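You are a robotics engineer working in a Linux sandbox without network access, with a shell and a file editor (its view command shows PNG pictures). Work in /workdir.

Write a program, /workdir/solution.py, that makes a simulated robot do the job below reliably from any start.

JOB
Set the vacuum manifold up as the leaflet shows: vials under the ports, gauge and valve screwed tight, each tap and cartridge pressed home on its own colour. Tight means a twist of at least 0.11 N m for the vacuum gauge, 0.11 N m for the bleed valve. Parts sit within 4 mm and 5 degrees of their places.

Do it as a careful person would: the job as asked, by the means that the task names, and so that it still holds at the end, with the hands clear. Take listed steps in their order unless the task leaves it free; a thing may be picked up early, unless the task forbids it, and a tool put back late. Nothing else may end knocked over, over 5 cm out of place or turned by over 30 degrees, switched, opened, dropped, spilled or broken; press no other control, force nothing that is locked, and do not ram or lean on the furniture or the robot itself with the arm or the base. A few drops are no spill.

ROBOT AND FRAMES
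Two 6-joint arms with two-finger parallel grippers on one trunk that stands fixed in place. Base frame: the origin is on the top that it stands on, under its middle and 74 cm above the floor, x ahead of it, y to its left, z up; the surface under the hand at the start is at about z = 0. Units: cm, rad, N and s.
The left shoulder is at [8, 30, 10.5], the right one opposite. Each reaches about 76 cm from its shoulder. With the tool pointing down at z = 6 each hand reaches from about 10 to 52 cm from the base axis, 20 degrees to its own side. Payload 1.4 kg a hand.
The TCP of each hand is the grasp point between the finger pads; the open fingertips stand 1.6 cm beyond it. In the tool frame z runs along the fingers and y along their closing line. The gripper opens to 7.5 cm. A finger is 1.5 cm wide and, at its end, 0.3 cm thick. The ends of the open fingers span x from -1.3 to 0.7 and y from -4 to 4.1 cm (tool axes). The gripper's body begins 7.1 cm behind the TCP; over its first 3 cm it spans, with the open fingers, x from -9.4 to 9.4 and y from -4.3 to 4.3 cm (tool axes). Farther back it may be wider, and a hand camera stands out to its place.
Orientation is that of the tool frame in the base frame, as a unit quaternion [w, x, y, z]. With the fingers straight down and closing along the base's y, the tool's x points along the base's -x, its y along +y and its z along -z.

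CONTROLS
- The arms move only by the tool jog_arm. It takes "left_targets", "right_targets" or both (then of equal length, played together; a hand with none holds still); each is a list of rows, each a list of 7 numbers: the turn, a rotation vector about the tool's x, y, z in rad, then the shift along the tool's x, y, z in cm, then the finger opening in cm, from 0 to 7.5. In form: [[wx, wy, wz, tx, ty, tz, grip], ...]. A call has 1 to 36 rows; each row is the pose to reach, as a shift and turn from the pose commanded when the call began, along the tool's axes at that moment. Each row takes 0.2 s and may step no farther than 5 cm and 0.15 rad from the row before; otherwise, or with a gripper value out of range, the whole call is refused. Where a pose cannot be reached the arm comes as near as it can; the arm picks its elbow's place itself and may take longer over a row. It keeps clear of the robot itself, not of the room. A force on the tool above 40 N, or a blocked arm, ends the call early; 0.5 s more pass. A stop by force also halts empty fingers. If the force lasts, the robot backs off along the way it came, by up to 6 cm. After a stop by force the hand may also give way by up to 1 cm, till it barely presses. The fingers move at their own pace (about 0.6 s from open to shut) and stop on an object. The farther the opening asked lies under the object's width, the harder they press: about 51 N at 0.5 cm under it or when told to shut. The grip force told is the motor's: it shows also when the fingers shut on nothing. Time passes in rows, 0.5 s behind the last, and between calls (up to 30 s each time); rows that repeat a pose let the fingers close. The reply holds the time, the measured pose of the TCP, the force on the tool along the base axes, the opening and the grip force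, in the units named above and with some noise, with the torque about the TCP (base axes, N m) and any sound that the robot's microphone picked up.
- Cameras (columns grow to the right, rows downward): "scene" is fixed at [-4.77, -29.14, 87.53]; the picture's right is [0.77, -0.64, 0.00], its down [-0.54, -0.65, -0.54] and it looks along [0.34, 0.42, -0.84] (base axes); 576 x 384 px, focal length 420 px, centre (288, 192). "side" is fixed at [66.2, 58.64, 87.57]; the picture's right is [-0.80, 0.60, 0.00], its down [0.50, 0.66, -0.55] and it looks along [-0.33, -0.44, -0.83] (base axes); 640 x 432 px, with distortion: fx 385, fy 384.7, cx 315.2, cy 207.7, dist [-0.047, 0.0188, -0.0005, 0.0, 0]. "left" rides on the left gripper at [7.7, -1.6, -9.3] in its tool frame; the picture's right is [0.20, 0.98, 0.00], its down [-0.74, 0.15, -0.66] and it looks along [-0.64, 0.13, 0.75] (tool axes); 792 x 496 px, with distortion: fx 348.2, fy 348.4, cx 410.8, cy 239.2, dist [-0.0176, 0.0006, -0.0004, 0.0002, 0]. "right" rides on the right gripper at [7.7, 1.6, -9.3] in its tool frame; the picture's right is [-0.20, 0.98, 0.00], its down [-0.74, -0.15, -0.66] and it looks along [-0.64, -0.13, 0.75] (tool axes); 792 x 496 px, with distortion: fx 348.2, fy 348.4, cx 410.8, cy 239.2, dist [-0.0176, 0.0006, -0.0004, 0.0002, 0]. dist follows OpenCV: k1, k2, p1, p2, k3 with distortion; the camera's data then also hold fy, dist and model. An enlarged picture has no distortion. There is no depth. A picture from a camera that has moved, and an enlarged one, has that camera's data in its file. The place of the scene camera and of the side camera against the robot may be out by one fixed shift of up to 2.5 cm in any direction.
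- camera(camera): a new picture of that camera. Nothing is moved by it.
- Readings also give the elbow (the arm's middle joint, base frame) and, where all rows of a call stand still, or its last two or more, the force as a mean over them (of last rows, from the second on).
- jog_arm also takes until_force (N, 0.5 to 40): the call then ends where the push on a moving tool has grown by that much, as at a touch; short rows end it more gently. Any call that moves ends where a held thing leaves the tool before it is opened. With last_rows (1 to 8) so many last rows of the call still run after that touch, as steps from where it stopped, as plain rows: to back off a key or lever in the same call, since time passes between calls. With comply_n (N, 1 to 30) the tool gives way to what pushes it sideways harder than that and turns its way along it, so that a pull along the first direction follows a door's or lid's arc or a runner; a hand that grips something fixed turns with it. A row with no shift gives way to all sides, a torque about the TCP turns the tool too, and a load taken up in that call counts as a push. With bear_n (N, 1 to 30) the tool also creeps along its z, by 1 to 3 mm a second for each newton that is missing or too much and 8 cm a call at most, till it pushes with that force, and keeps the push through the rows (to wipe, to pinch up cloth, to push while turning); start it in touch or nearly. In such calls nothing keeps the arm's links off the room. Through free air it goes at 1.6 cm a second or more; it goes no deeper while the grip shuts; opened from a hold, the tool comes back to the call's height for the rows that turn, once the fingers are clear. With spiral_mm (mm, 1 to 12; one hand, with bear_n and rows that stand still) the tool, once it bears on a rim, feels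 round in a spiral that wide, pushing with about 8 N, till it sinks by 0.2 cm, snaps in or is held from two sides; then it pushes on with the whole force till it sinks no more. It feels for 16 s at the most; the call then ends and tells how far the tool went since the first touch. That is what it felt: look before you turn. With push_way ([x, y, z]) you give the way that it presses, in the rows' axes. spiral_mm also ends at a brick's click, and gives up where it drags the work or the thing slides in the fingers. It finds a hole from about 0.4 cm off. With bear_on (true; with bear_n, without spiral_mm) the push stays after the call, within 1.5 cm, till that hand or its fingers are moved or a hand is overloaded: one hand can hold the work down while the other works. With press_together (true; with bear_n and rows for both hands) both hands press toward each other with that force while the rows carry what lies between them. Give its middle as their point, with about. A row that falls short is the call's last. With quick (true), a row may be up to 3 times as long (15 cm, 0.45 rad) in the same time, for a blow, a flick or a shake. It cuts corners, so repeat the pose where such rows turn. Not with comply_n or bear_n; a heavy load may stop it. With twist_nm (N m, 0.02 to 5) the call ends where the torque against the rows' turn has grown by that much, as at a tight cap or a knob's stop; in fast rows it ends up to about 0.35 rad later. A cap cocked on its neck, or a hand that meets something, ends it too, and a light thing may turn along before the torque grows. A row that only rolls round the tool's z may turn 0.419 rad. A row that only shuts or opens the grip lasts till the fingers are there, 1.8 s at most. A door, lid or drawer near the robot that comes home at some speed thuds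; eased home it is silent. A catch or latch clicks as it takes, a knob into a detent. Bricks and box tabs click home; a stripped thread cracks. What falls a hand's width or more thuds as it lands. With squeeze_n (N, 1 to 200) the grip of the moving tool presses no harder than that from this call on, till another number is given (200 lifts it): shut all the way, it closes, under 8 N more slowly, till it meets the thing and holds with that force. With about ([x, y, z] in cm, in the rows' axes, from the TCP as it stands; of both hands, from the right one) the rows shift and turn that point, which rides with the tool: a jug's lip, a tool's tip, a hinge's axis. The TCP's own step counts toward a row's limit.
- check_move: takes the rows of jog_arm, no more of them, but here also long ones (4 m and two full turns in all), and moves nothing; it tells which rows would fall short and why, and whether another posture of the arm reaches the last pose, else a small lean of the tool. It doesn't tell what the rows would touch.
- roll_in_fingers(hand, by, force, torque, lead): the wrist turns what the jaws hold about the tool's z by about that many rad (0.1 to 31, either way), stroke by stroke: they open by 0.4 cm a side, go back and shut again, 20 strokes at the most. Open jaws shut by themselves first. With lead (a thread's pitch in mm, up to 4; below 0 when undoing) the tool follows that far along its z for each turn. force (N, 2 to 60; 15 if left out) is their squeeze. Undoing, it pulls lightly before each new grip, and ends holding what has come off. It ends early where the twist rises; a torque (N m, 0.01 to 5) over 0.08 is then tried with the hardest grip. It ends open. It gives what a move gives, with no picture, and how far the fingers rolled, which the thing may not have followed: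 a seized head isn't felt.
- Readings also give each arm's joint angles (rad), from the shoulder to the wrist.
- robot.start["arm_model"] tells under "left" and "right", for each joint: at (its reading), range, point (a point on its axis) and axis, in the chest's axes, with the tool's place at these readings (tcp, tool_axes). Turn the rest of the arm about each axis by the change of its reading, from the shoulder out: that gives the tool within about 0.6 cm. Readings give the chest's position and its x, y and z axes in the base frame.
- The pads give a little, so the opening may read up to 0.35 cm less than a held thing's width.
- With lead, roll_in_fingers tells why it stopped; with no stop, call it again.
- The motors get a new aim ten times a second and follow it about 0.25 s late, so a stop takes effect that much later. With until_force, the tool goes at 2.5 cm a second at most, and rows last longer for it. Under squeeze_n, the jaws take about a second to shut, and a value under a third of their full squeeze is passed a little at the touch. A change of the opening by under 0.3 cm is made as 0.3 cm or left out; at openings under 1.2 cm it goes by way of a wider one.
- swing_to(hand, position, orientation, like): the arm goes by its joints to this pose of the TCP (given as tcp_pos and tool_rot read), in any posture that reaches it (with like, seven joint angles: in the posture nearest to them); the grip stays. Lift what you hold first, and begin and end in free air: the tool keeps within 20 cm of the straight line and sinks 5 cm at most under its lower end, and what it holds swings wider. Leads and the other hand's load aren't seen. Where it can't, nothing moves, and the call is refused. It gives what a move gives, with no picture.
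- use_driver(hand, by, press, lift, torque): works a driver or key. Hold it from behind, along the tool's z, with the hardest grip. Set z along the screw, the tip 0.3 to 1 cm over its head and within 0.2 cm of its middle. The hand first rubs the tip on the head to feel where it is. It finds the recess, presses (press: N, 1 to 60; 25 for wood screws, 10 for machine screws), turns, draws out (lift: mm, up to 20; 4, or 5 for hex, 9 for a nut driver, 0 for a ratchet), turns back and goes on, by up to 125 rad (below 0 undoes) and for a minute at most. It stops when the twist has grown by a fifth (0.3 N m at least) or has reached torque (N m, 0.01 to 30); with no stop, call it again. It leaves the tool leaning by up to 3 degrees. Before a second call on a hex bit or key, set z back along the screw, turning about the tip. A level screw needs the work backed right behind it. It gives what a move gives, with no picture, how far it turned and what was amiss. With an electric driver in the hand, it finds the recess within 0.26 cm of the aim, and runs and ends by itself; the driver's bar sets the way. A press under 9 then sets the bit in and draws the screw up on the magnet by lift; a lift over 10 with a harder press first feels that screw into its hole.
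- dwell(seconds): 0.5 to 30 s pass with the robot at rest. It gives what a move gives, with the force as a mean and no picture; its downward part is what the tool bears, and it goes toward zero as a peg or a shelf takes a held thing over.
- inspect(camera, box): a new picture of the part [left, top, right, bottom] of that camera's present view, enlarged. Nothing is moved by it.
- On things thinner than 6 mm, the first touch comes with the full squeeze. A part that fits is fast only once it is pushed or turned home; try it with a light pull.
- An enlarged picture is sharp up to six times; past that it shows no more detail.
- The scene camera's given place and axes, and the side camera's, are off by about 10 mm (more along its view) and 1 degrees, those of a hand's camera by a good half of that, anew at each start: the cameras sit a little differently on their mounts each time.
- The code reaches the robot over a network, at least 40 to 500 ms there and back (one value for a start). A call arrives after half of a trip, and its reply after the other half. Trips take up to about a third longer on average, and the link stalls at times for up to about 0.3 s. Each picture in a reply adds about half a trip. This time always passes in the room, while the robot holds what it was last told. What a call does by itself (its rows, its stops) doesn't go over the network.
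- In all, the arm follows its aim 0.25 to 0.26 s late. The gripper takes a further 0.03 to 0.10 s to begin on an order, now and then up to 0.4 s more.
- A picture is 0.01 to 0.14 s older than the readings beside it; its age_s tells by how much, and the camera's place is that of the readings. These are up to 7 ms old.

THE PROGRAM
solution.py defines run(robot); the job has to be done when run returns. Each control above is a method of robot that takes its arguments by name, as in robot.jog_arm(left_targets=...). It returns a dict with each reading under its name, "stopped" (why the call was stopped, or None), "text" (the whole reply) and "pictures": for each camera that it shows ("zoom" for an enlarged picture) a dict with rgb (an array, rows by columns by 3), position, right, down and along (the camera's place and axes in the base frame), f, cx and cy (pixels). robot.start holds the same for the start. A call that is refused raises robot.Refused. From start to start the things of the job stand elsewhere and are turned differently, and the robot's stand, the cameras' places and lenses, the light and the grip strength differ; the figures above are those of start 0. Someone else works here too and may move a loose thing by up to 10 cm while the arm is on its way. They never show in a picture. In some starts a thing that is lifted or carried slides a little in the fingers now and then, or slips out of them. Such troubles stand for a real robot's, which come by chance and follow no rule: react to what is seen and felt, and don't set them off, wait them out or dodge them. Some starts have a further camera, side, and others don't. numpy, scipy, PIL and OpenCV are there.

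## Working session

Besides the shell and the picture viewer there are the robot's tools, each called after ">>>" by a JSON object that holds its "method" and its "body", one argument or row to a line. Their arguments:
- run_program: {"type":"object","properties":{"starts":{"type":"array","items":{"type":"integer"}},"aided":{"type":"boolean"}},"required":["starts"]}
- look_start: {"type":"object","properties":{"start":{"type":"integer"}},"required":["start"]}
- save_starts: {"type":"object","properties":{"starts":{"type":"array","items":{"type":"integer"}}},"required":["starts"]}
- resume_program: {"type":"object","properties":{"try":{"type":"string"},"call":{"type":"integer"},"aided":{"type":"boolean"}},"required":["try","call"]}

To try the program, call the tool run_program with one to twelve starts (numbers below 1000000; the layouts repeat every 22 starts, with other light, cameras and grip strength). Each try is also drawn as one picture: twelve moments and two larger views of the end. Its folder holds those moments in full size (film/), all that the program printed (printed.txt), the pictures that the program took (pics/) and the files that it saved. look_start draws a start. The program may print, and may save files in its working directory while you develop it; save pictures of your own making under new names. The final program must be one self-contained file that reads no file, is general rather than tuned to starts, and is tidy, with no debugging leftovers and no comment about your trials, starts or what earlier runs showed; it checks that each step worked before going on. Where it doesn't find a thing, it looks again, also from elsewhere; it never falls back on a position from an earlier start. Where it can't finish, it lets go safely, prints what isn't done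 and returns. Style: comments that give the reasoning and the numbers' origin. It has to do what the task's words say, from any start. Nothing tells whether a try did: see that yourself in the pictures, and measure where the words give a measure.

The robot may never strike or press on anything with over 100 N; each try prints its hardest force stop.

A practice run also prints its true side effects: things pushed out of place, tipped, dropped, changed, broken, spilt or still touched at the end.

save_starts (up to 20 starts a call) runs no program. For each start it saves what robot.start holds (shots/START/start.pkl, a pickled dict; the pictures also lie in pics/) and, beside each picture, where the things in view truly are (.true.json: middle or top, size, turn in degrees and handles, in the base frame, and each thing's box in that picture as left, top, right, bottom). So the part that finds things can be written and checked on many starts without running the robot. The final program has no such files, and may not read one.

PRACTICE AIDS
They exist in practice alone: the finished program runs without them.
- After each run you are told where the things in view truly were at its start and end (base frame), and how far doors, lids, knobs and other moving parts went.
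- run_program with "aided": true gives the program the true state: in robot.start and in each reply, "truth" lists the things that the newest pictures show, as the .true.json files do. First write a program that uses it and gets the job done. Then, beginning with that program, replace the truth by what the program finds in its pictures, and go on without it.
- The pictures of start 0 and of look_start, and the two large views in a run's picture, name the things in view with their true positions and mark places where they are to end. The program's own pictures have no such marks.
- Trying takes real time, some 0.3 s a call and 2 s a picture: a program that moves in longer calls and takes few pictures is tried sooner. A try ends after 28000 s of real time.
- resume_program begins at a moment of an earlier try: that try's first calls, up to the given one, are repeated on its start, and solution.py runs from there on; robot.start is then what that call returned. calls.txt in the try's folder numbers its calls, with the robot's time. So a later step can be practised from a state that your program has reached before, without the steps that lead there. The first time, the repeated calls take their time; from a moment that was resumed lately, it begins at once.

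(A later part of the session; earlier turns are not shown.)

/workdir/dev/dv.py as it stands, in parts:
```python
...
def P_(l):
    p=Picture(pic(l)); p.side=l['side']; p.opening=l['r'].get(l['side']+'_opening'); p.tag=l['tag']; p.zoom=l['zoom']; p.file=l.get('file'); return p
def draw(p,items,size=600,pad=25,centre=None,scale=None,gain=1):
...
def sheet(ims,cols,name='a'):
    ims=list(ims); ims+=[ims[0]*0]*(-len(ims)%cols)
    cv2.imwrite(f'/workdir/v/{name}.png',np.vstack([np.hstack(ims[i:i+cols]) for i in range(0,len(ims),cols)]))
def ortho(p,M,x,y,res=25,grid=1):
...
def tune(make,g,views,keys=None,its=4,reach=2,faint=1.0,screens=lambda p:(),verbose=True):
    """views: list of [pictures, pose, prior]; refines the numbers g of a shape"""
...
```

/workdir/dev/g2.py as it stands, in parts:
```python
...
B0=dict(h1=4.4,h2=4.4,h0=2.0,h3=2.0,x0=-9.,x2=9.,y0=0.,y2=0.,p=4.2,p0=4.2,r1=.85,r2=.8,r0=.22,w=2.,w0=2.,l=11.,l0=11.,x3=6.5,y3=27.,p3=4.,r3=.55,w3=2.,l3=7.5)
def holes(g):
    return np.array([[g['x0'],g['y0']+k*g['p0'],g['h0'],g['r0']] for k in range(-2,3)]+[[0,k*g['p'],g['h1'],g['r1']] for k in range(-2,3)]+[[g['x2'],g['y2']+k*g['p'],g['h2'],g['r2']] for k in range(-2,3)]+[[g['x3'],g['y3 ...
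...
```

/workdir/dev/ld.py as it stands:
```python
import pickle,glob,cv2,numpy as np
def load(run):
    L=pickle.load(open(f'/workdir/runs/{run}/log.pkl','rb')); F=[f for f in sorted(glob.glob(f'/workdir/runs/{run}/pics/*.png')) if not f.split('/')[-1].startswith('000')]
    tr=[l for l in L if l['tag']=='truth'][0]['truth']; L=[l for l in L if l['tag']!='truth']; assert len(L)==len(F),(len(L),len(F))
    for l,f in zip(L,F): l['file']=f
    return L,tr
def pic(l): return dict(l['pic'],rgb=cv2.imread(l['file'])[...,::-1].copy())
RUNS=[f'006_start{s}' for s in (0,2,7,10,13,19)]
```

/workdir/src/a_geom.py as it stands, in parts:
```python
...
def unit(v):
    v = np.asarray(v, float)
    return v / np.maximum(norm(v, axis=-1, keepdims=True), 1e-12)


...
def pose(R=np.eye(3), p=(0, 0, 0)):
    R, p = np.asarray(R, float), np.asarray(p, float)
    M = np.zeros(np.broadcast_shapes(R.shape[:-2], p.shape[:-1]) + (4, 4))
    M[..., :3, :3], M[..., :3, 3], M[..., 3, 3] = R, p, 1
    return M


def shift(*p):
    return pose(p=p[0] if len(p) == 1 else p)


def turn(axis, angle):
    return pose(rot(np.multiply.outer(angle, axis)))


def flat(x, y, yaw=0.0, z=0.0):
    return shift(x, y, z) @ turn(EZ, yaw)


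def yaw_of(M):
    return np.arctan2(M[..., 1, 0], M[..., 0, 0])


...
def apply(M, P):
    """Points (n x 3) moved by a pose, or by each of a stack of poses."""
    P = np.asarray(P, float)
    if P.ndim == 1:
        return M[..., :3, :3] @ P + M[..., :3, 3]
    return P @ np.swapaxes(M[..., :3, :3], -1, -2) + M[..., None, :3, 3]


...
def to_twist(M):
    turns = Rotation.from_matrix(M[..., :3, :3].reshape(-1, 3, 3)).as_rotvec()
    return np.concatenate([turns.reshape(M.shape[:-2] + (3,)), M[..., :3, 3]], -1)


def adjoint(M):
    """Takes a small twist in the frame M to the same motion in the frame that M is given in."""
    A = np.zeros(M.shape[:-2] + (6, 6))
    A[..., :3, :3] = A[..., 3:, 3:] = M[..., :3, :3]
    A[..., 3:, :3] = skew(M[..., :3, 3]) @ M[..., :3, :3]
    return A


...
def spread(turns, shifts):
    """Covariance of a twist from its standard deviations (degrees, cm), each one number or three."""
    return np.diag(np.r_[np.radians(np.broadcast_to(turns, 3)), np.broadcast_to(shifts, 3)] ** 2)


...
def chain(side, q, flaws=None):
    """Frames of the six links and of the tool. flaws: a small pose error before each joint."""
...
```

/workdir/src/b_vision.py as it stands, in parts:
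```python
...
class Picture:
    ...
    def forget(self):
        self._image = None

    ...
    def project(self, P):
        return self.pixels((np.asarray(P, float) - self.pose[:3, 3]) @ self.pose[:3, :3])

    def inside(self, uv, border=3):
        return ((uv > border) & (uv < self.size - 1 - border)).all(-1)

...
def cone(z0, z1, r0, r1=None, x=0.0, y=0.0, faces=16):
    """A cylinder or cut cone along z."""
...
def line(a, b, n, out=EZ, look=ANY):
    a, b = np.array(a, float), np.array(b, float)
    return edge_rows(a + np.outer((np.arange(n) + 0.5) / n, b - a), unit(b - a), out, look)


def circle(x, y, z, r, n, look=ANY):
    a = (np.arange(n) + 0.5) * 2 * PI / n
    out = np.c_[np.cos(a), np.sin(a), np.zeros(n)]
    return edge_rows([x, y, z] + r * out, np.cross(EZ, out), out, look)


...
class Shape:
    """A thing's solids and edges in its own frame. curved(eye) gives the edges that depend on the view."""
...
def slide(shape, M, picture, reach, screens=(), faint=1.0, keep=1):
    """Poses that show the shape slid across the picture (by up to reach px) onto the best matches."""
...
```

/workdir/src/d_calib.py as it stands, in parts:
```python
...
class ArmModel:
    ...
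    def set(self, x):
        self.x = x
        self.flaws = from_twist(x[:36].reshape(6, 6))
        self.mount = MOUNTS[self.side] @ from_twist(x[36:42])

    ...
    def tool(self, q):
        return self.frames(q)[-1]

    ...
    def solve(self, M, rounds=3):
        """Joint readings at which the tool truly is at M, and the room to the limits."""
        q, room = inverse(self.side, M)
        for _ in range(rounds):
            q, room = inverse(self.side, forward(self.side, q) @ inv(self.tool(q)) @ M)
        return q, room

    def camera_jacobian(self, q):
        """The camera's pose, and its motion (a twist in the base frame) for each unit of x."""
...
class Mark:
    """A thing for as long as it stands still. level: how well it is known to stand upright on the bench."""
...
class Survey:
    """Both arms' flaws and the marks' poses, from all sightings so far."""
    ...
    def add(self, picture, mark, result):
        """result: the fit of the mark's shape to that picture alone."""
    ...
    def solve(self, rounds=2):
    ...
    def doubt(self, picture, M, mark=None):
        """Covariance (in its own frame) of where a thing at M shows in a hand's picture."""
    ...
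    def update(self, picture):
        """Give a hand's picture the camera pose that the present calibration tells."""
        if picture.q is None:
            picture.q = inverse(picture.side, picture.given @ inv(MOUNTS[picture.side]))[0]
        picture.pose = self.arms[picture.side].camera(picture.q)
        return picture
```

View /workdir/v/a.png

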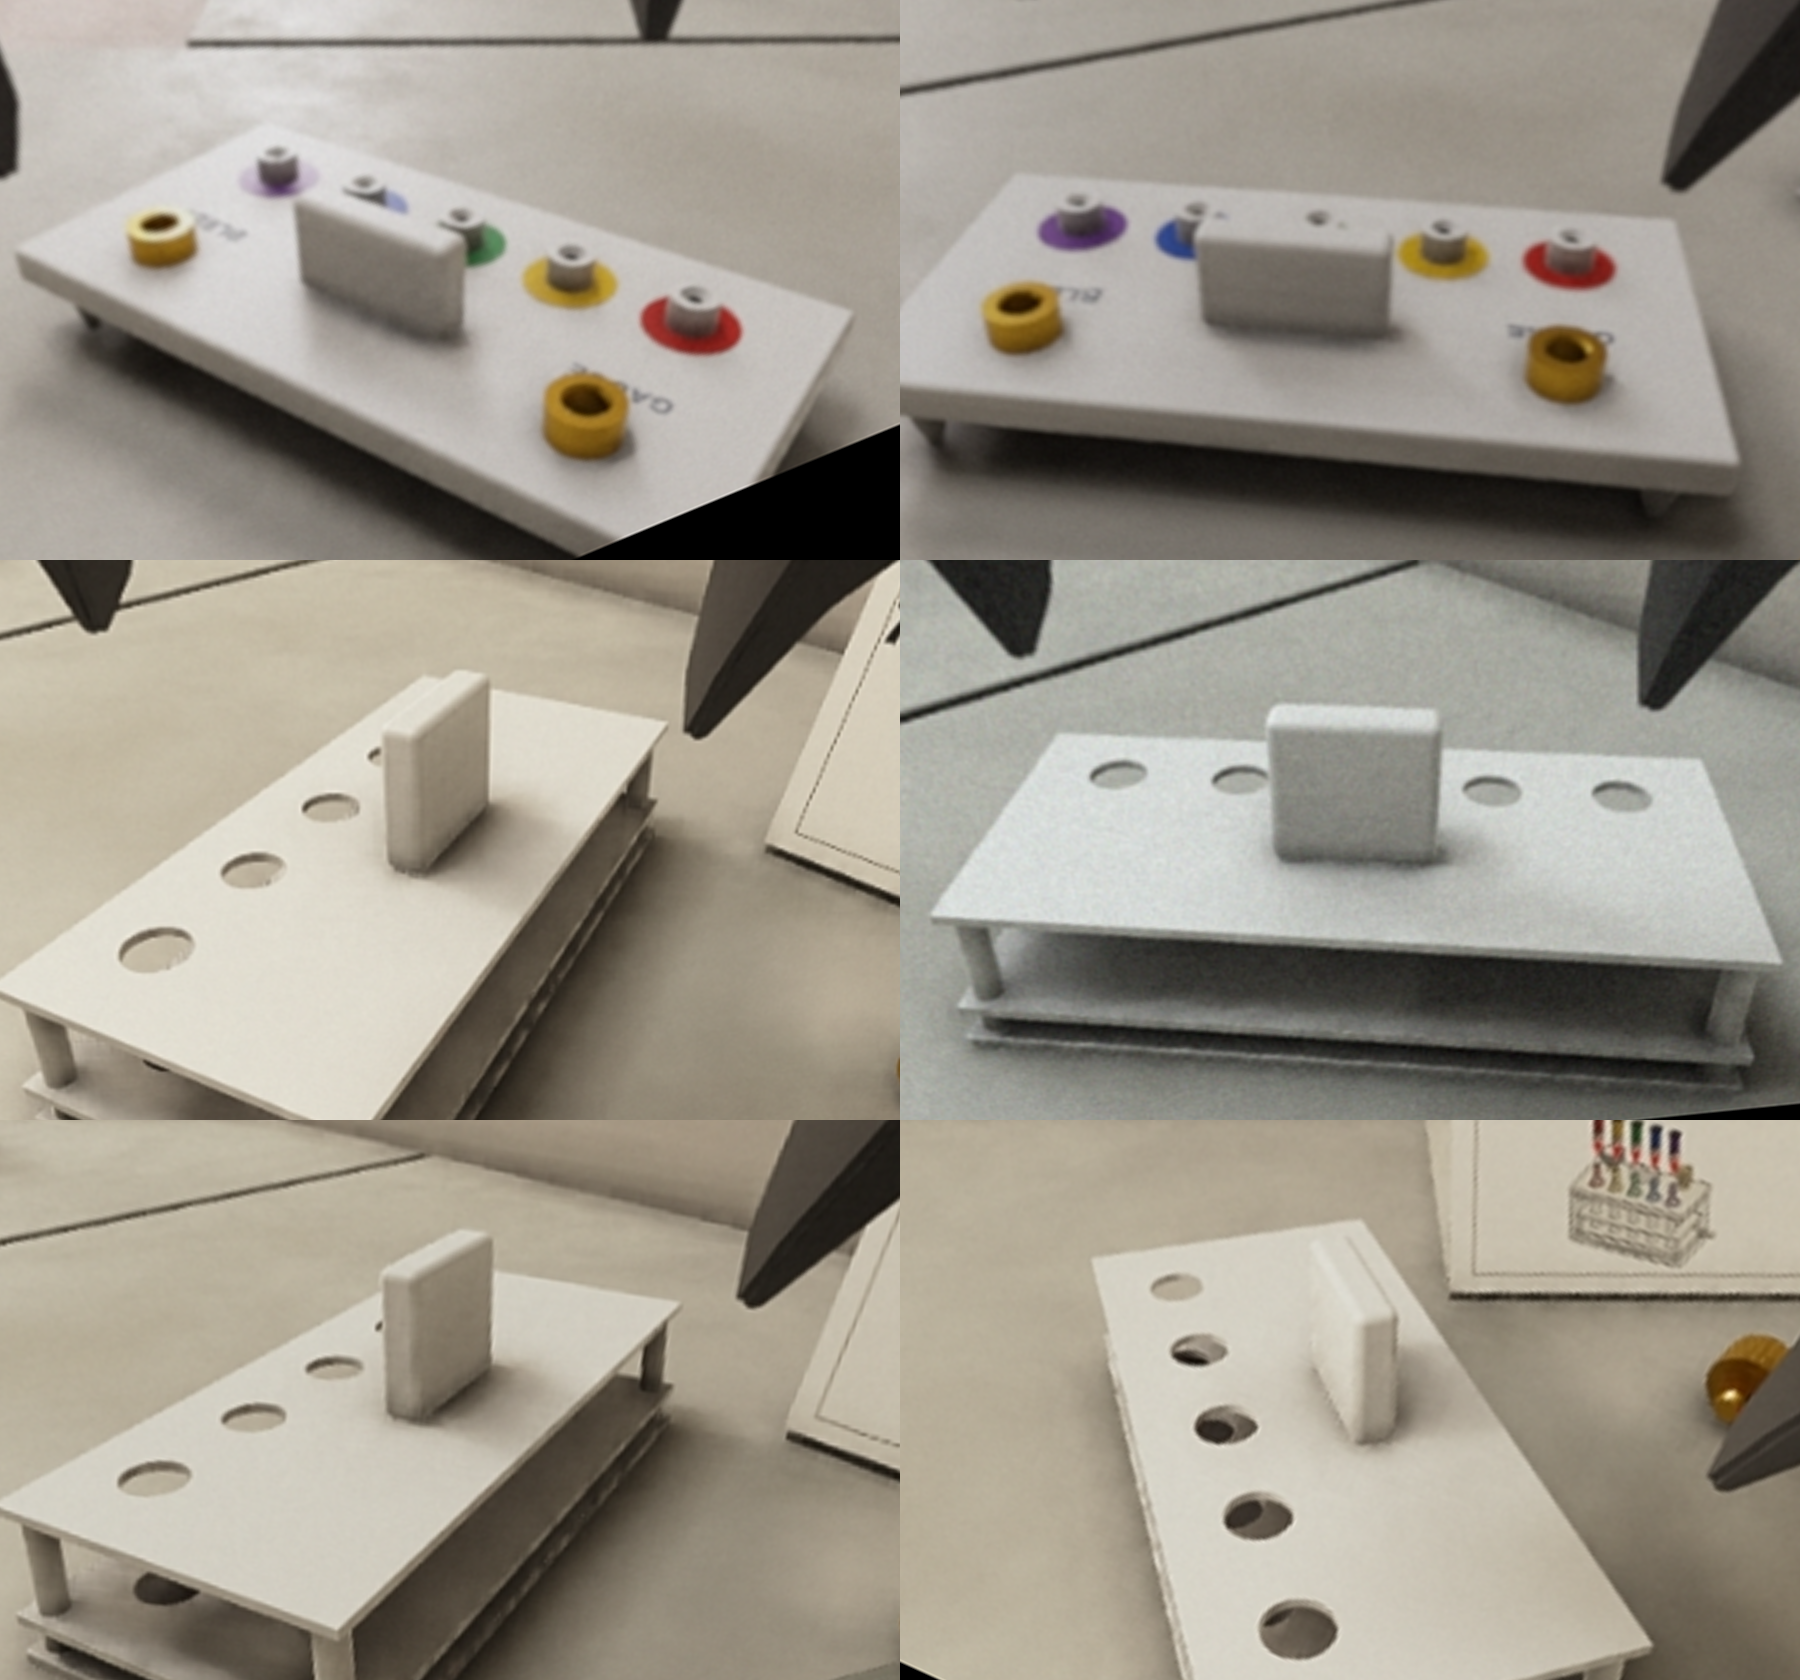

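```bash
cd /workdir/dev; cat > g5.py <<'E'
from dv import *
from g2 import holes,find,B0
from g4 import views,upright
def upright_edges(x,y,z,n=4):
    return np.vstack([line([a,b,z[0]],[a,b,z[1]],n,unit([a-np.mean(x),b-np.mean(y),0])) for a in x for b in y])
def rect(x,y,z,nx,ny,look=ANY,c=.3):
    return np.vstack([line([x[0]+c,y[k],z],[x[1]-c,y[k],z],nx,o*EY,look) for k,o in((0,-1),(1,1))]+[line([x[k],y[0]+c,z],[x[k],y[1]-c,z],ny,o*EX,look) for k,o in((0,-1),(1,1))])
C0=dict(top=3.2,th=.9,dx=3.8,py=-2.43,rr=1.39,bx=7.2,by=3.17,bz=1.0,br=1.0,bi=.58,pz=.8,ph=.19,pr=.62,wx=11.25,wy=5.7,hx=2.45,hy=1.6,ht=.55,hz=3.0)
def cover(top,th,dx,py,rr,bx,by,bz,br,bi,pz,ph,pr,wx,wy,hx,hy,ht,hz):
    E=[rect((-wx,wx),(-wy,wy),top,26,13),rect((-wx,wx),(-wy,wy),top-th,20,10),rect((-hx,hx),(hy-ht,hy+ht),top+hz,8,2),upright_edges((-hx,hx),(hy-ht,hy+ht),(top+.3,top+hz-.3))]
    S=[box((-wx,wx),(-wy,wy),(top-th,top)),box((-hx,hx),(hy-ht,hy+ht),(top,top+hz))]
    for k,c in enumerate(COLOURS.values()): E+=[circle((k-2)*dx,py,top,rr,28,c),circle((k-2)*dx,py,top+pz,ph,8,DARK),circle((k-2)*dx,py,top+pz,pr,12,LIGHT)]; S+=[cone(top,top+pz,pr,x=(k-2)*dx,y=py)]
    for s in(-1,1): E+=[circle(s*bx,by,top+bz,br,20),circle(s*bx,by,top,br,20,BRASS),circle(s*bx,by,top+bz,bi,12,DARK)]; S+=[cone(top,top+bz,br,x=s*bx,y=by)]
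    return Shape(S,E)
R0=dict(top=5.0,th=.2,mid=1.6,low=.2,wx=10.35,wy=4.85,py=-2.43,r=.88,hx=2.0,hy=1.4,ht=.55,hz=8.75,dx=3.8)
def rack(top,th,mid,low,wx,wy,py,r,hx,hy,ht,hz,dx):
    E=[rect((-wx,wx),(-wy,wy),z,26,13) for z in(top,)]+[rect((-wx,wx),(-wy,wy),z,14,7,LIGHT) for z in (mid,low)]+[rect((-hx,hx),(hy-ht,hy+ht),hz,8,2),upright_edges((-hx,hx),(hy-ht,hy+ht),(top+.3,hz-.3))]
    E+=[circle(k*dx,py,top,r,20,DARK) for k in range(-2,3)]
    return Shape([box((-wx,wx),(-wy,wy),(z-th,z)) for z in(top,mid,low)]+[box((-hx,hx),(hy-ht,hy+ht),(top,hz))],E)
B1={**B0,'h1':3.0,'h2':3.0,'h0':1.5,'r1':.81,'r2':.77,'r0':.17,'h3':1.5,'l3':7.,'r3':.52}
def blocks(**g):
    S=[];E=[]
    for x,y,w,l,h in((g['x0'],g['y0'],g['w0'],g['l0'],g['h0']),(0,0,g['w'],g['l'],g['h1']),(g['x2'],g['y2'],g['w'],g['l'],g['h2']),(g['x3'],g['y3'],g['w3'],g['l3'],g['h3'])):
        S.append(box((x-w,x+w),(y-l,y+l),(0,h))); E+=[rect((x-w,x+w),(y-l,y+l),h,4,14),rect((x-w,x+w),(y-l,y+l),0,3,8,DARK)]
    E+=[circle(x,y,z,r,20 if r>.4 else 8,DARK) for x,y,z,r in holes(g)]
    return Shape(S,E)
def track(S,p,sh,mk,add=True):
    D=S.doubt(p,mk.pose,mk)*4+spread(.3,.15); M=slide(sh,mk.pose,p,14)[0]
    f=fit(sh,M,[p],D*9,(5,3,2,2))
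    return f
if __name__=='__main__':
  SS=pickle.load(open('S2.pkl','rb')); G={'c':C0,'r':R0,'b':B1}; MK={'c':cover,'r':rack,'b':blocks}; ST={}
  for r in RUNS:
    L,tr=load(r); S,mk,bm=SS[r]; t=tr['manifold tube rack']
    N=Survey(); [N.arms[s].set(S.arms[s].x) for s in SIDES]
    marks={'c':Mark(mk.pose@shift(0,0,-3.2),(.02,.5,0)),'b':bm,'r':Mark(flat(*t['centre'][:2],np.radians(t['yaw'])),(.02,.5,0))}
    rp=[S.update(P_(l)) for l in L if l['tag']=='manifold tube rack']; rk=rack(**R0)
    best=max((fit(rk,m,[p],spread(3,2),(8,5,3,2)) for p in rp for m in slide(rk,marks['r'].pose,p,30,keep=2)),key=lambda f:f.score*f.seen); marks['r'].pose=flat(*best.pose[:2,3],yaw_of(best.pose))
    obs=[]
    for l in L:
        if l['zoom'] or l['side'] not in SIDES or l['tag']=='hand': continue
        p=S.update(P_(l))
        for k,m in marks.items():
            sh=MK[k](**G[k])
            if norm(m.pose[:3,3]-p.pose[:3,3])>50 or not p.inside(p.project(m.pose[:3,3]),20) or p.project(m.pose[:3,3])[1]>260: continue
            f=fit(sh,slide(sh,m.pose,p,14)[0],[p],spread(1,.6),(5,3,2,2))
            if f.score>.55 and f.seen>120: obs.append([k,p,inv(p.pose)@f.pose,f.score])
        p.forget()
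    ST[r]=(N,marks,obs); print(r,{k:(sum(o[0]==k for o in obs),np.mean([o[3] for o in obs if o[0]==k]).round(2)) for k in marks})
  for it in range(4):
    V={k:[] for k in G}
    for r,(N,marks,obs) in ST.items():
        N.sightings={s:[] for s in SIDES}
        for o in obs:
            k,p,seen,_=o; f=fit(MK[k](**G[k]),p.pose@seen,[p],spread(1,.6),(3,2)); o[2]=inv(p.pose)@f.pose; N.add(p,marks[k],f); p.forget()
        N.solve(4)
        for k,p,seen,sc in obs[::1]:
            N.update(p)
            if sc>.62: V[k].append([[p],marks[k].pose,spread(.15,.06),marks[k].pose])
        if it==3: print(r,[m.pose[:3,3] for m in marks.values()],N.arms['left'].x[:6],N.arms['left'].x[42:])
    for k in G:
        W=V[k][::max(1,len(V[k])//40)]
        G[k]=tune(MK[k],G[k],W,[x for x in G[k] if x not in('p','top' if k=='c' else '','y0','y2','p0')],2,4 if it<2 else 2,verbose=it==3)
        for w in W: w[0][0].forget()
  pickle.dump({r:(N,marks) for r,(N,marks,obs) in ST.items()},open('S3.pkl','wb'))
  sheet([draw(w[0][0],[(MK[k](**G[k]),w[1])]) for k in 'cr' for w in V[k][::len(V[k])//3+1]],3)
E
rm -f ../v/*.png; time python3 g5.py
```

```text
006_start0 {'c': (10, np.float64(0.58)), 'b': (39, np.float64(0.89)), 'r': (9, np.float64(0.61))}
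006_start2 {'c': (20, np.float64(0.61)), 'b': (36, np.float64(0.85)), 'r': (5, np.float64(0.6))}
006_start7 {'c': (8, np.float64(0.69)), 'b': (40, np.float64(0.83)), 'r': (7, np.float64(0.7))}
006_start10 {'c': (14, np.float64(0.61)), 'b': (38, np.float64(0.88)), 'r': (7, np.float64(0.57))}
006_start13 {'c': (13, np.float64(0.59)), 'b': (36, np.float64(0.83)), 'r': (10, np.float64(0.61))}
006_start19 {'c': (23, np.float64(0.67)), 'b': (40, np.float64(0.86)), 'r': (6, np.float64(0.68))}
006_start0 [array([25.859, 43.103, -0.18 ]), array([39.988, -7.403,  0.   ]), array([55.342, 50.487, -0.49 ])] [-0.003 -0.011  0.009  0.038 -0.03  -0.148] [ 0.022 -0.01   0.014]
006_start2 [array([23.696, 13.95 ,  0.037]), array([ 39.012, -36.811,   0.   ]), array([44.901, 17.27 , -0.302])] [ 0.001 -0.015  0.004 -0.005 -0.273 -0.456] [ 0.012 -0.009  0.01 ]
006_start7 [array([17.61 , 42.956,  0.12 ]), array([ 39.238, -16.388,   0.   ]), array([44.165, 34.722, -0.347])] [ 0.003 -0.016  0.02   0.128 -0.253 -0.509] [0.013 0.002 0.008]
006_start10 [array([26.409, 53.211, -0.112]), array([40.133, -6.291,  0.   ]), array([58.628, 49.227, -0.387])] [-0.003 -0.017  0.017  0.144 -0.252 -0.363] [ 0.008 -0.     0.005]
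006_start13 [array([26.177, 29.079, -0.066]), array([ 39.495, -17.033,   0.   ]), array([39.818, 52.725, -0.421])] [-0.    -0.006 -0.005 -0.054 -0.008 -0.364] [ 0.01  -0.003  0.006]
006_start19 [array([18.126, 12.567,  0.127]), array([ 38.739, -37.505,   0.   ]), array([51.908, 25.612, -0.219])] [ 0.002 -0.023 -0.01  -0.089  0.092 -0.14 ] [ 0.02  -0.008  0.016]
score [0.788 0.872 0.918] {'th': (1.279, 0.026), 'dx': (3.814, 0.001), 'py': (-2.429, 0.002), 'rr': (1.356, 0.001), 'bx': (7.231, 0.004), 'by': (3.187, 0.003), 'bz': (0.913, 0.008), 'br': (0.984, 0.002), 'bi': (0.57, 0.004), 'pz': (0.871, 0.006), 'ph': (0.16, 0.003), 'pr': (0.731, 0.002), 'wx': (11.217, 0.005), 'wy': (5.716, 0.002), 'hx': (2.481, 0.008), 'hy': (1.762, 0.004), 'ht': (0.533, 0.003), 'hz': (2.912, 0.017)}
score [0.662 0.769 0.875] {'top': (4.989, 0.013), 'th': (0.2, 3.162), 'mid': (1.652, 0.018), 'low': (0.687, 0.023), 'wx': (10.364, 0.007), 'wy': (4.89, 0.005), 'py': (-2.434, 0.006), 'r': (0.822, 0.003), 'hx': (2.044, 0.012), 'hy': (1.262, 0.011), 'ht': (0.486, 0.01), 'hz': (8.811, 0.03), 'dx': (3.799, 0.004)}
score [0.765 0.883 0.935] {'h1': (2.966, 0.006), 'h2': (2.969, 0.007), 'h0': (1.539, 0.008), 'h3': (1.53, 0.011), 'x0': (-8.993, 0.003), 'x2': (9.006, 0.004), 'r1': (0.803, 0.002), 'r2': (0.764, 0.002), 'r0': (0.165, 0.003), 'w': (2.017, 0.002), 'w0': (2.026, 0.003), 'l': (11.017, 0.007), 'l0': (11.022, 0.008), 'x3': (6.512, 0.009), 'y3': (27.035, 0.011), 'p3': (4.008, 0.007), 'r3': (0.453, 0.004), 'w3': (2.006, 0.006), 'l3': (7.03, 0.012)}
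real	0m47.417s
user	0m44.324s
sys	0m2.876s
```

View /workdir/v/a.png

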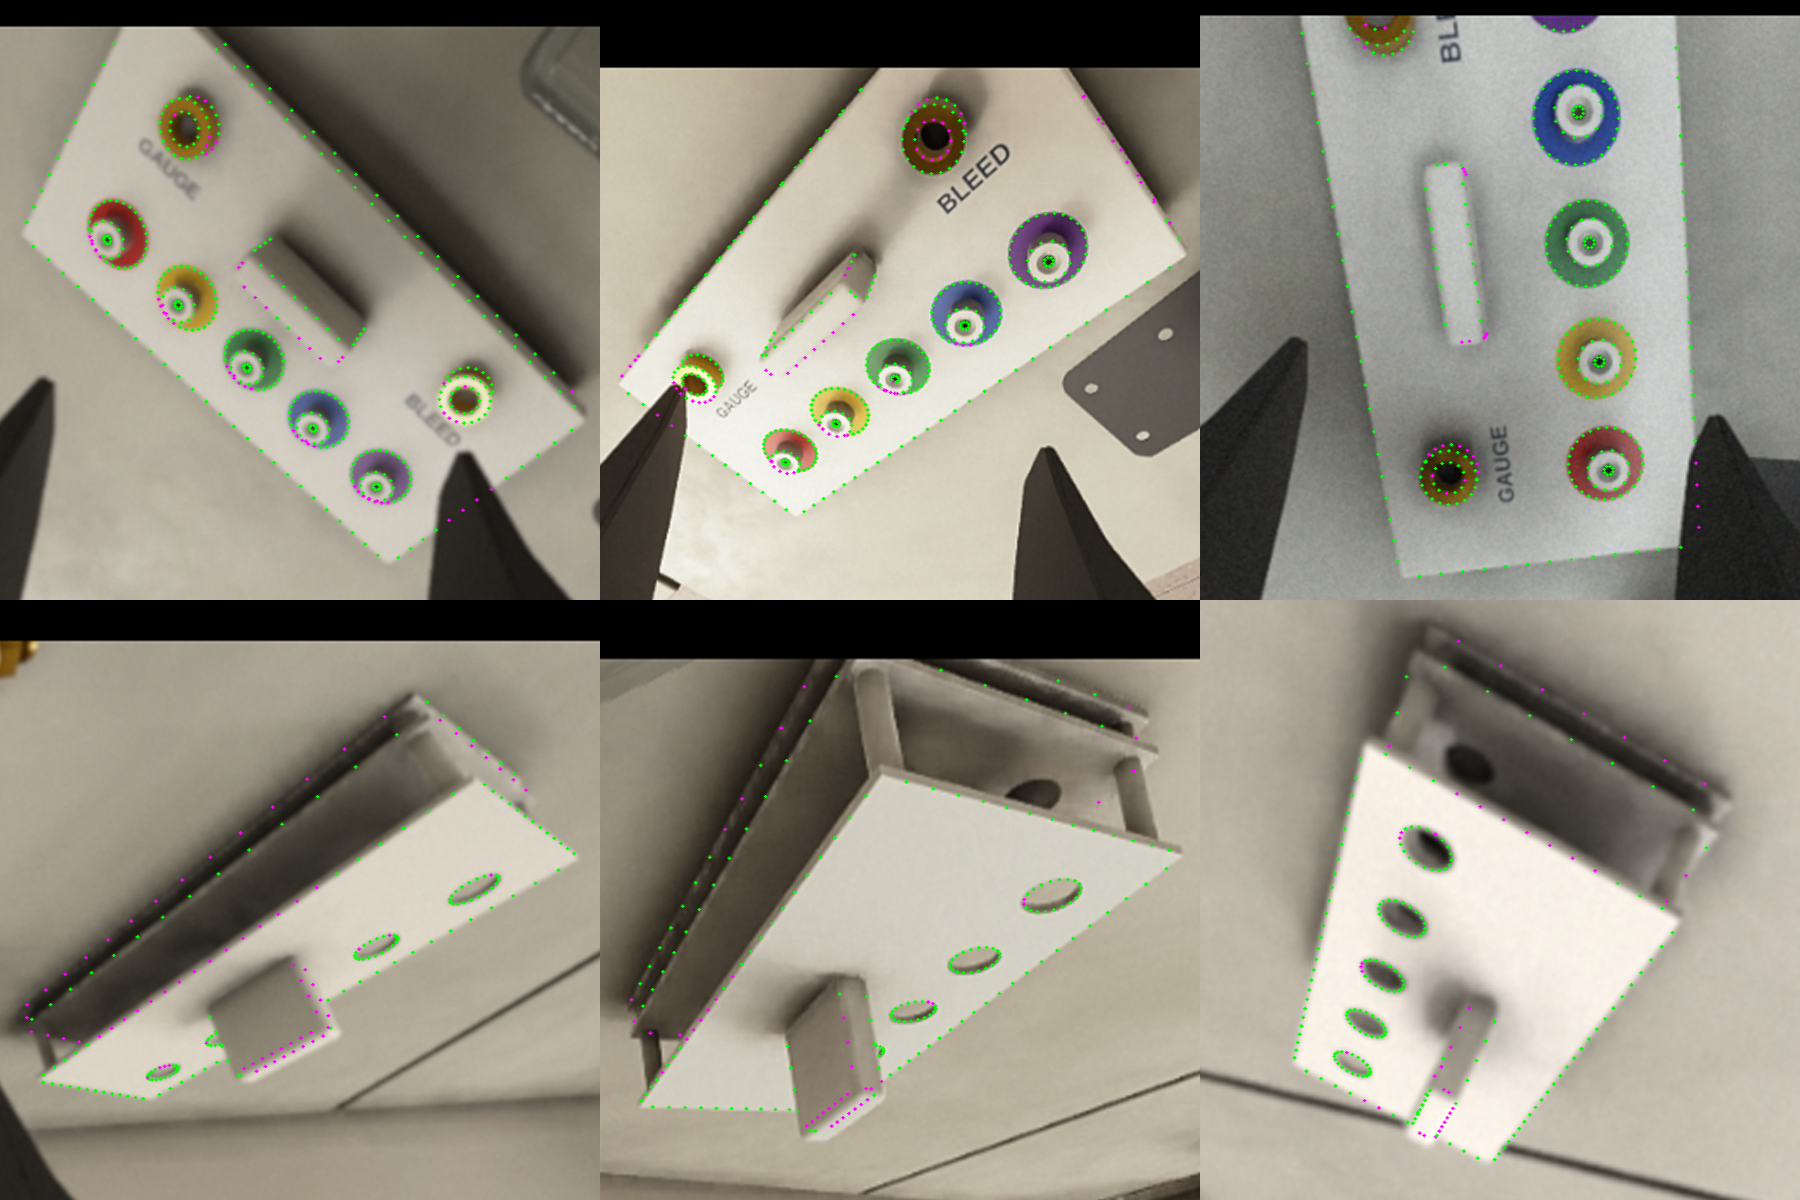

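```bash
cd /workdir/dev; cat > g6.py <<'E'
from g5 import *
G={'c':dict(C0,th=1.2,rr=1.36,bz=.9,br=.99,pz=.85,ph=.17,pr=.7,hy=1.8,ht=.55,hx=2.48,wy=5.72,wx=11.22,hz=2.95),'r':dict(R0,top=4.6,mid=1.25,low=.25,r=.83,hy=1.35,wy=4.87),'b':dict(B1,r1=.805,r2=.765,r0=.165,w=2.01,w0=2.01,l=11.01,l0=11.01,r3=.5)}; MK={'c':cover,'r':rack,'b':blocks}
if __name__=='__main__':
  SS=pickle.load(open('S3.pkl','rb')); out={}; V={k:[] for k in G}
  for r in RUNS:
    L,tr=load(r); S,marks=SS[r]; obs=[]; marks['r'].pose=marks['r'].pose@shift(0,0,.4)
    for l in L:
        if l['zoom'] or l['side'] not in SIDES or l['tag']=='hand': continue
        p=S.update(P_(l))
        for k,m in marks.items():
            sh=MK[k](**G[k])
            if norm(m.pose[:3,3]-p.pose[:3,3])>50 or not p.inside(p.project(m.pose[:3,3]),20) or p.project(m.pose[:3,3])[1]>260: continue
            f=fit(sh,slide(sh,m.pose,p,8)[0],[p],spread(2,1),(4,3,2,2,2))
            if f.score>.6 and f.seen>120: obs.append(dict(k=k,side=p.side,q=p.q,e=l['cmd']-p.q,seen=inv(p.pose)@f.pose,info=f.info,score=f.score)); V[k].append([[p],f.pose,spread(1,.5)])
        p.forget()
    out[r]=(S,marks,obs)
  pickle.dump(out,open('S4.pkl','wb'))
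  for k in 'cr': tune(MK[k],G[k],V[k][::len(V[k])//40+1],[x for x in G[k] if x not in('top','dx')],3,2)
E
time python3 g6.py; cat > g7.py <<'E'
from dv import *
SS=pickle.load(open('S4.pkl','rb'))
def feats(side,q,e):
    F=chain(side,q); com=apply(F[-1],[-3.5,0,-10]); tau=np.array([np.cross(com-F[j][:3,3],-EZ)@F[j][:3,a] for j,a in enumerate(AXES)])
    return dict(tau=tau/[1,50,35,14,8,1],sgn=np.tanh(tau/[1,3,2,1,.5,.1]),dirn=np.clip(e/.01,-1,1),sin=np.sin(q),cos=np.cos(q),lin=q)
def evid(terms={},base=(1,.7),link=(.25,.1),play=(.12,.04),sag=.015,show=False,foc=1e-6):
    tot=0; names=list(terms); X=[]
    for r,(S,marks,obs) in SS.items():
        sp=np.concatenate([np.r_[np.radians([base[0],base[0],2.5]),[base[1]]*3]]+[np.r_[np.radians(np.where(np.arange(3)==a,2.5,link[0])),[link[1]]*3] for a in AXES[1:]]+[np.r_[np.radians([.6]*3),.5,.5,.5],[sag]*3]+[np.broadcast_to(terms[n],6)+1e-7 for n in names]+[[foc]])
        n=len(sp); N=2*n+18; H=np.zeros((N,N)); g=np.zeros(N); c=0; ks=list(marks); rows=[]
        for o in obs:
            arm=S.arms[o['side']]; C,J=arm.camera_jacobian(o['q']); m=marks[o['k']]; M=flat(*m.pose[:2,3],yaw_of(m.pose)); J=-adjoint(inv(M))@J
            err=to_twist(inv(C@o['seen'])@M)-J@arm.x; Jq=J[:,[6*j+a for j,a in enumerate(AXES)]]; f=feats(o['side'],o['q'],o['e'])
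            A=np.zeros((6,N)); i=n*(o['side']=='right'); A[:,i:i+n]=np.hstack([J]+[Jq*f[t] for t in names]+[np.r_[0,0,0,o['seen'][2,:3]*o['seen'][2,3]][:,None]]); i=2*n+6*ks.index(o['k']); A[:,i:i+6]=np.eye(6)
            Ad=adjoint(inv(arm.mount@o['seen'])); Cv=np.linalg.inv(o['info']+1e-3*np.eye(6))*.5+Ad@spread(*play)@Ad.T; rows.append((A,err,np.linalg.inv(Cv)))
        P=np.r_[sp,sp,np.tile([1e-4,1e-4,1,9,9,.03],3)]**-2; w=np.ones(len(rows))
        for it in range(3):
            H=np.diag(P)+sum(k*A.T@W@A for (A,e,W),k in zip(rows,w)); x=-np.linalg.solve(H,sum(k*A.T@W@e for (A,e,W),k in zip(rows,w)))
            chi=np.array([(A@x+e)@W@(A@x+e) for A,e,W in rows]); w=16/(10+chi)
        tot+=(16*np.log(1+chi/10)).sum()+x@(P*x)+np.linalg.slogdet(H)[1]-np.log(P).sum()-sum(np.linalg.slogdet(W)[1] for A,e,W in rows); X+=[x[:n],x[n:2*n]]
    if show: print(np.array(X).mean(0),np.array(X).std(0),sep='\n')
    return round(tot)
print('base',evid())
for b in((.02,.7),(.3,.7),(1,.1)): print(b,evid(base=b))
for b in((.02,.1),(.25,.02),(.02,.02),(.5,.2)): print('link',b,evid(link=b))
for b in((.06,.02),(.03,.03),(.06,.04)): print('play',b,evid(play=b))
for t in('tau','sgn','dirn','sin','cos','lin'): print(t,evid({t:.003}),evid({t:.01}),evid({t:.03}))
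print('foc',evid(foc=.003),evid(foc=.01),'sag',evid(sag=1e-4),evid(sag=.03))
E
time python3 g7.py
```

```text
score [0.689 0.847 0.903] {'th': (1.247, 0.018), 'py': (-2.423, 0.003), 'rr': (1.341, 0.001), 'bx': (7.202, 0.004), 'by': (3.178, 0.004), 'bz': (0.907, 0.009), 'br': (0.981, 0.002), 'bi': (0.574, 0.004), 'pz': (0.866, 0.007), 'ph': (0.159, 0.003), 'pr': (0.729, 0.002), 'wx': (11.186, 0.006), 'wy': (5.71, 0.003), 'hx': (2.475, 0.008), 'hy': (1.775, 0.007), 'ht': (0.541, 0.004), 'hz': (2.866, 0.017)}
score [0.665 0.745 0.879] {'th': (0.2, 3.162), 'mid': (1.25, 0.011), 'low': (0.296, 0.015), 'wx': (10.375, 0.009), 'wy': (4.877, 0.006), 'py': (-2.42, 0.006), 'r': (0.816, 0.003), 'hx': (2.029, 0.013), 'hy': (1.271, 0.012), 'ht': (0.545, 0.009), 'hz': (8.757, 0.013)}
base -15352
(0.02, 0.7) -14275
(0.3, 0.7) -15315
(1, 0.1) -15352
link (0.02, 0.1) -15298
link (0.25, 0.02) -15355
link (0.02, 0.02) -15324
link (0.5, 0.2) -15250
play (0.06, 0.02) -14282
play (0.03, 0.03) -14029
play (0.06, 0.04) -14822
tau -15452 -15482 -15409
sgn -15484 -15412 -15327
dirn -16068 -15930 -15775
sin -15451 -15429 -15305
cos -15336 -15262 -15129
lin -15445 -15400 -15264
foc -15352 -15338 sag -15152 -15324
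real	0m22.605s
user	0m20.907s
sys	0m1.471s

real	0m11.826s
user	0m11.662s
sys	0m0.050s
```

```bash
cd /workdir/dev; sed -i '/^print(.base/,$d' g7.py; cat > g8.py <<'E'
from g7 import *
np.set_printoptions(precision=4)
D={'dirn':.003}
print(evid(D,show=True))
for b in((.06,.02),(.03,.03),(.06,.04),(.09,.03)): print('play',b,evid(D,play=b))
K=dict(play=(.07,.03))
print(evid(D,**K))
for t in('tau','sgn','sin','cos','lin'): print(t,evid({**D,t:.001},**K),evid({**D,t:.003},**K),evid({**D,t:.01},**K))
for b in((.02,.7),(.3,.7)): print(b,evid(D,base=b,**K))
for b in((.02,.1),(.25,.02),(.02,.02),(.1,.05)): print('link',b,evid(D,link=b,**K))
print(evid({**D,'tau':.01,'sgn':.003,'sin':.005},sag=1e-5,show=True,**K))
E
time python3 g8.py
```

```text
[-0.0024 -0.0156  0.0039 -0.005   0.     -0.2746  0.0012  0.0026  0.     -0.0584  0.0059 -0.0058 -0.0001  0.0055  0.0007 -0.0007  0.0059 -0.0014 -0.0012 -0.0005 -0.0007
 -0.004   0.0059  0.0258  0.0045 -0.0001  0.0002  0.009   0.0062  0.0202  0.      0.0008 -0.0062  0.0085 -0.0135  0.0027 -0.0015 -0.0017 -0.0026  0.0742 -0.0524  0.0439
  0.0146 -0.0068  0.0089 -0.0039 -0.0009 -0.0004 -0.0012 -0.0016 -0.0021  0.    ]
[0.0025 0.0047 0.0103 0.0857 0.1589 0.1889 0.0023 0.0084 0.0001 0.0461 0.0264 0.004  0.0024 0.0088 0.0016 0.0033 0.0263 0.0562 0.0022 0.0264 0.0022 0.0102 0.0263 0.0529
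 0.0195 0.0005 0.003  0.0319 0.0256 0.0606 0.0002 0.0014 0.0367 0.0324 0.0367 0.0205 0.0065 0.0057 0.005  0.3717 0.3158 0.717  0.0055 0.0039 0.0031 0.0006 0.0003 0.0003
 0.0006 0.0008 0.0011 0.    ]
-16068
play (0.06, 0.02) -15825
play (0.03, 0.03) -15803
play (0.06, 0.04) -16065
play (0.09, 0.03) -16103
-16058
tau -16093 -16174 -16191
sgn -16218 -16209 -16133
sin -16103 -16184 -16147
cos -16049 -16018 -15922
lin -16094 -16155 -16092
(0.02, 0.7) -14543
(0.3, 0.7) -16011
link (0.02, 0.1) -16071
link (0.25, 0.02) -16067
link (0.02, 0.02) -16107
link (0.1, 0.05) -16118
[-0.0015 -0.0189  0.0044 -0.0034 -0.0002 -0.1432  0.0016  0.0078  0.     -0.0515  0.0066 -0.0031 -0.0001  0.0007  0.0008  0.0012  0.0066  0.0058 -0.0007 -0.     -0.0014
 -0.0019  0.0066  0.0124  0.0049 -0.      0.0006  0.0006  0.0068 -0.0277  0.      0.0002 -0.0063  0.0001  0.006   0.0081 -0.0003 -0.0016 -0.0025  0.0742 -0.1396  0.1476
  0.     -0.      0.     -0.0039 -0.001  -0.0004 -0.0012 -0.0014 -0.0021  0.      0.0062  0.0027  0.0048  0.0045 -0.0001  0.      0.      0.      0.0018  0.001   0.0002
 -0.0008  0.0033  0.0004 -0.0022 -0.0021 -0.      0.    ]
[0.0012 0.0051 0.0099 0.0876 0.1442 0.1883 0.0028 0.007  0.0001 0.0356 0.0234 0.0039 0.0022 0.0076 0.001  0.0029 0.0234 0.048  0.0021 0.0254 0.0025 0.0104 0.0233 0.054
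 0.0201 0.0004 0.0035 0.0314 0.0232 0.0443 0.0002 0.0017 0.0369 0.0318 0.0348 0.0206 0.0064 0.0057 0.005  0.3714 0.3258 0.7153 0.     0.     0.     0.0007 0.0004 0.0002
 0.0006 0.0008 0.0011 0.     0.0037 0.0033 0.0025 0.0023 0.0013 0.     0.     0.     0.0005 0.0008 0.0009 0.0016 0.0013 0.0025 0.0024 0.0023 0.0007 0.    ]
-16196
real	0m9.221s
user	0m9.123s
sys	0m0.052s
```

```bash
cd /workdir/dev
cat > h1.py <<'E'
from dv import *
S,marks,obs=pickle.load(open('S4.pkl','rb'))[RUNS[0]]; L,tr=load(RUNS[0]); H=[l for l in L if l['tag']=='hand']; ims=[]
for i,(l,own) in enumerate(zip(H[::2],H[1::2])):
    p=S.update(P_(l)); o=S.update(P_(own)); T=S.arms['left'].tool(o.q); eye=apply(inv(T),p.pose[:3,3]); print(i,o.opening,eye); p.rgb=(255*(p.rgb/255.)**.55).astype(np.uint8)
    if i==1: ims.append(ortho(p,T@turn(EX,PI/2),(-12,12),(-20,4),36))
    if i==4: ims.append(ortho(p,T@pose(np.array([EY,EZ,EX]).T),(-12,12),(-20,4),36))
sheet(ims,2)
E
rm -f ../v/*.png; python3 h1.py
```

```text
0 7.49 [ -0.286 -33.866  -7.011]
1 0.0 [ -0.295 -33.82   -6.995]
2 7.49 [-33.335  -1.277  -7.24 ]
3 7.49 [33.364 -0.024 -7.678]
4 2.01 [33.351 -0.033 -7.632]
```

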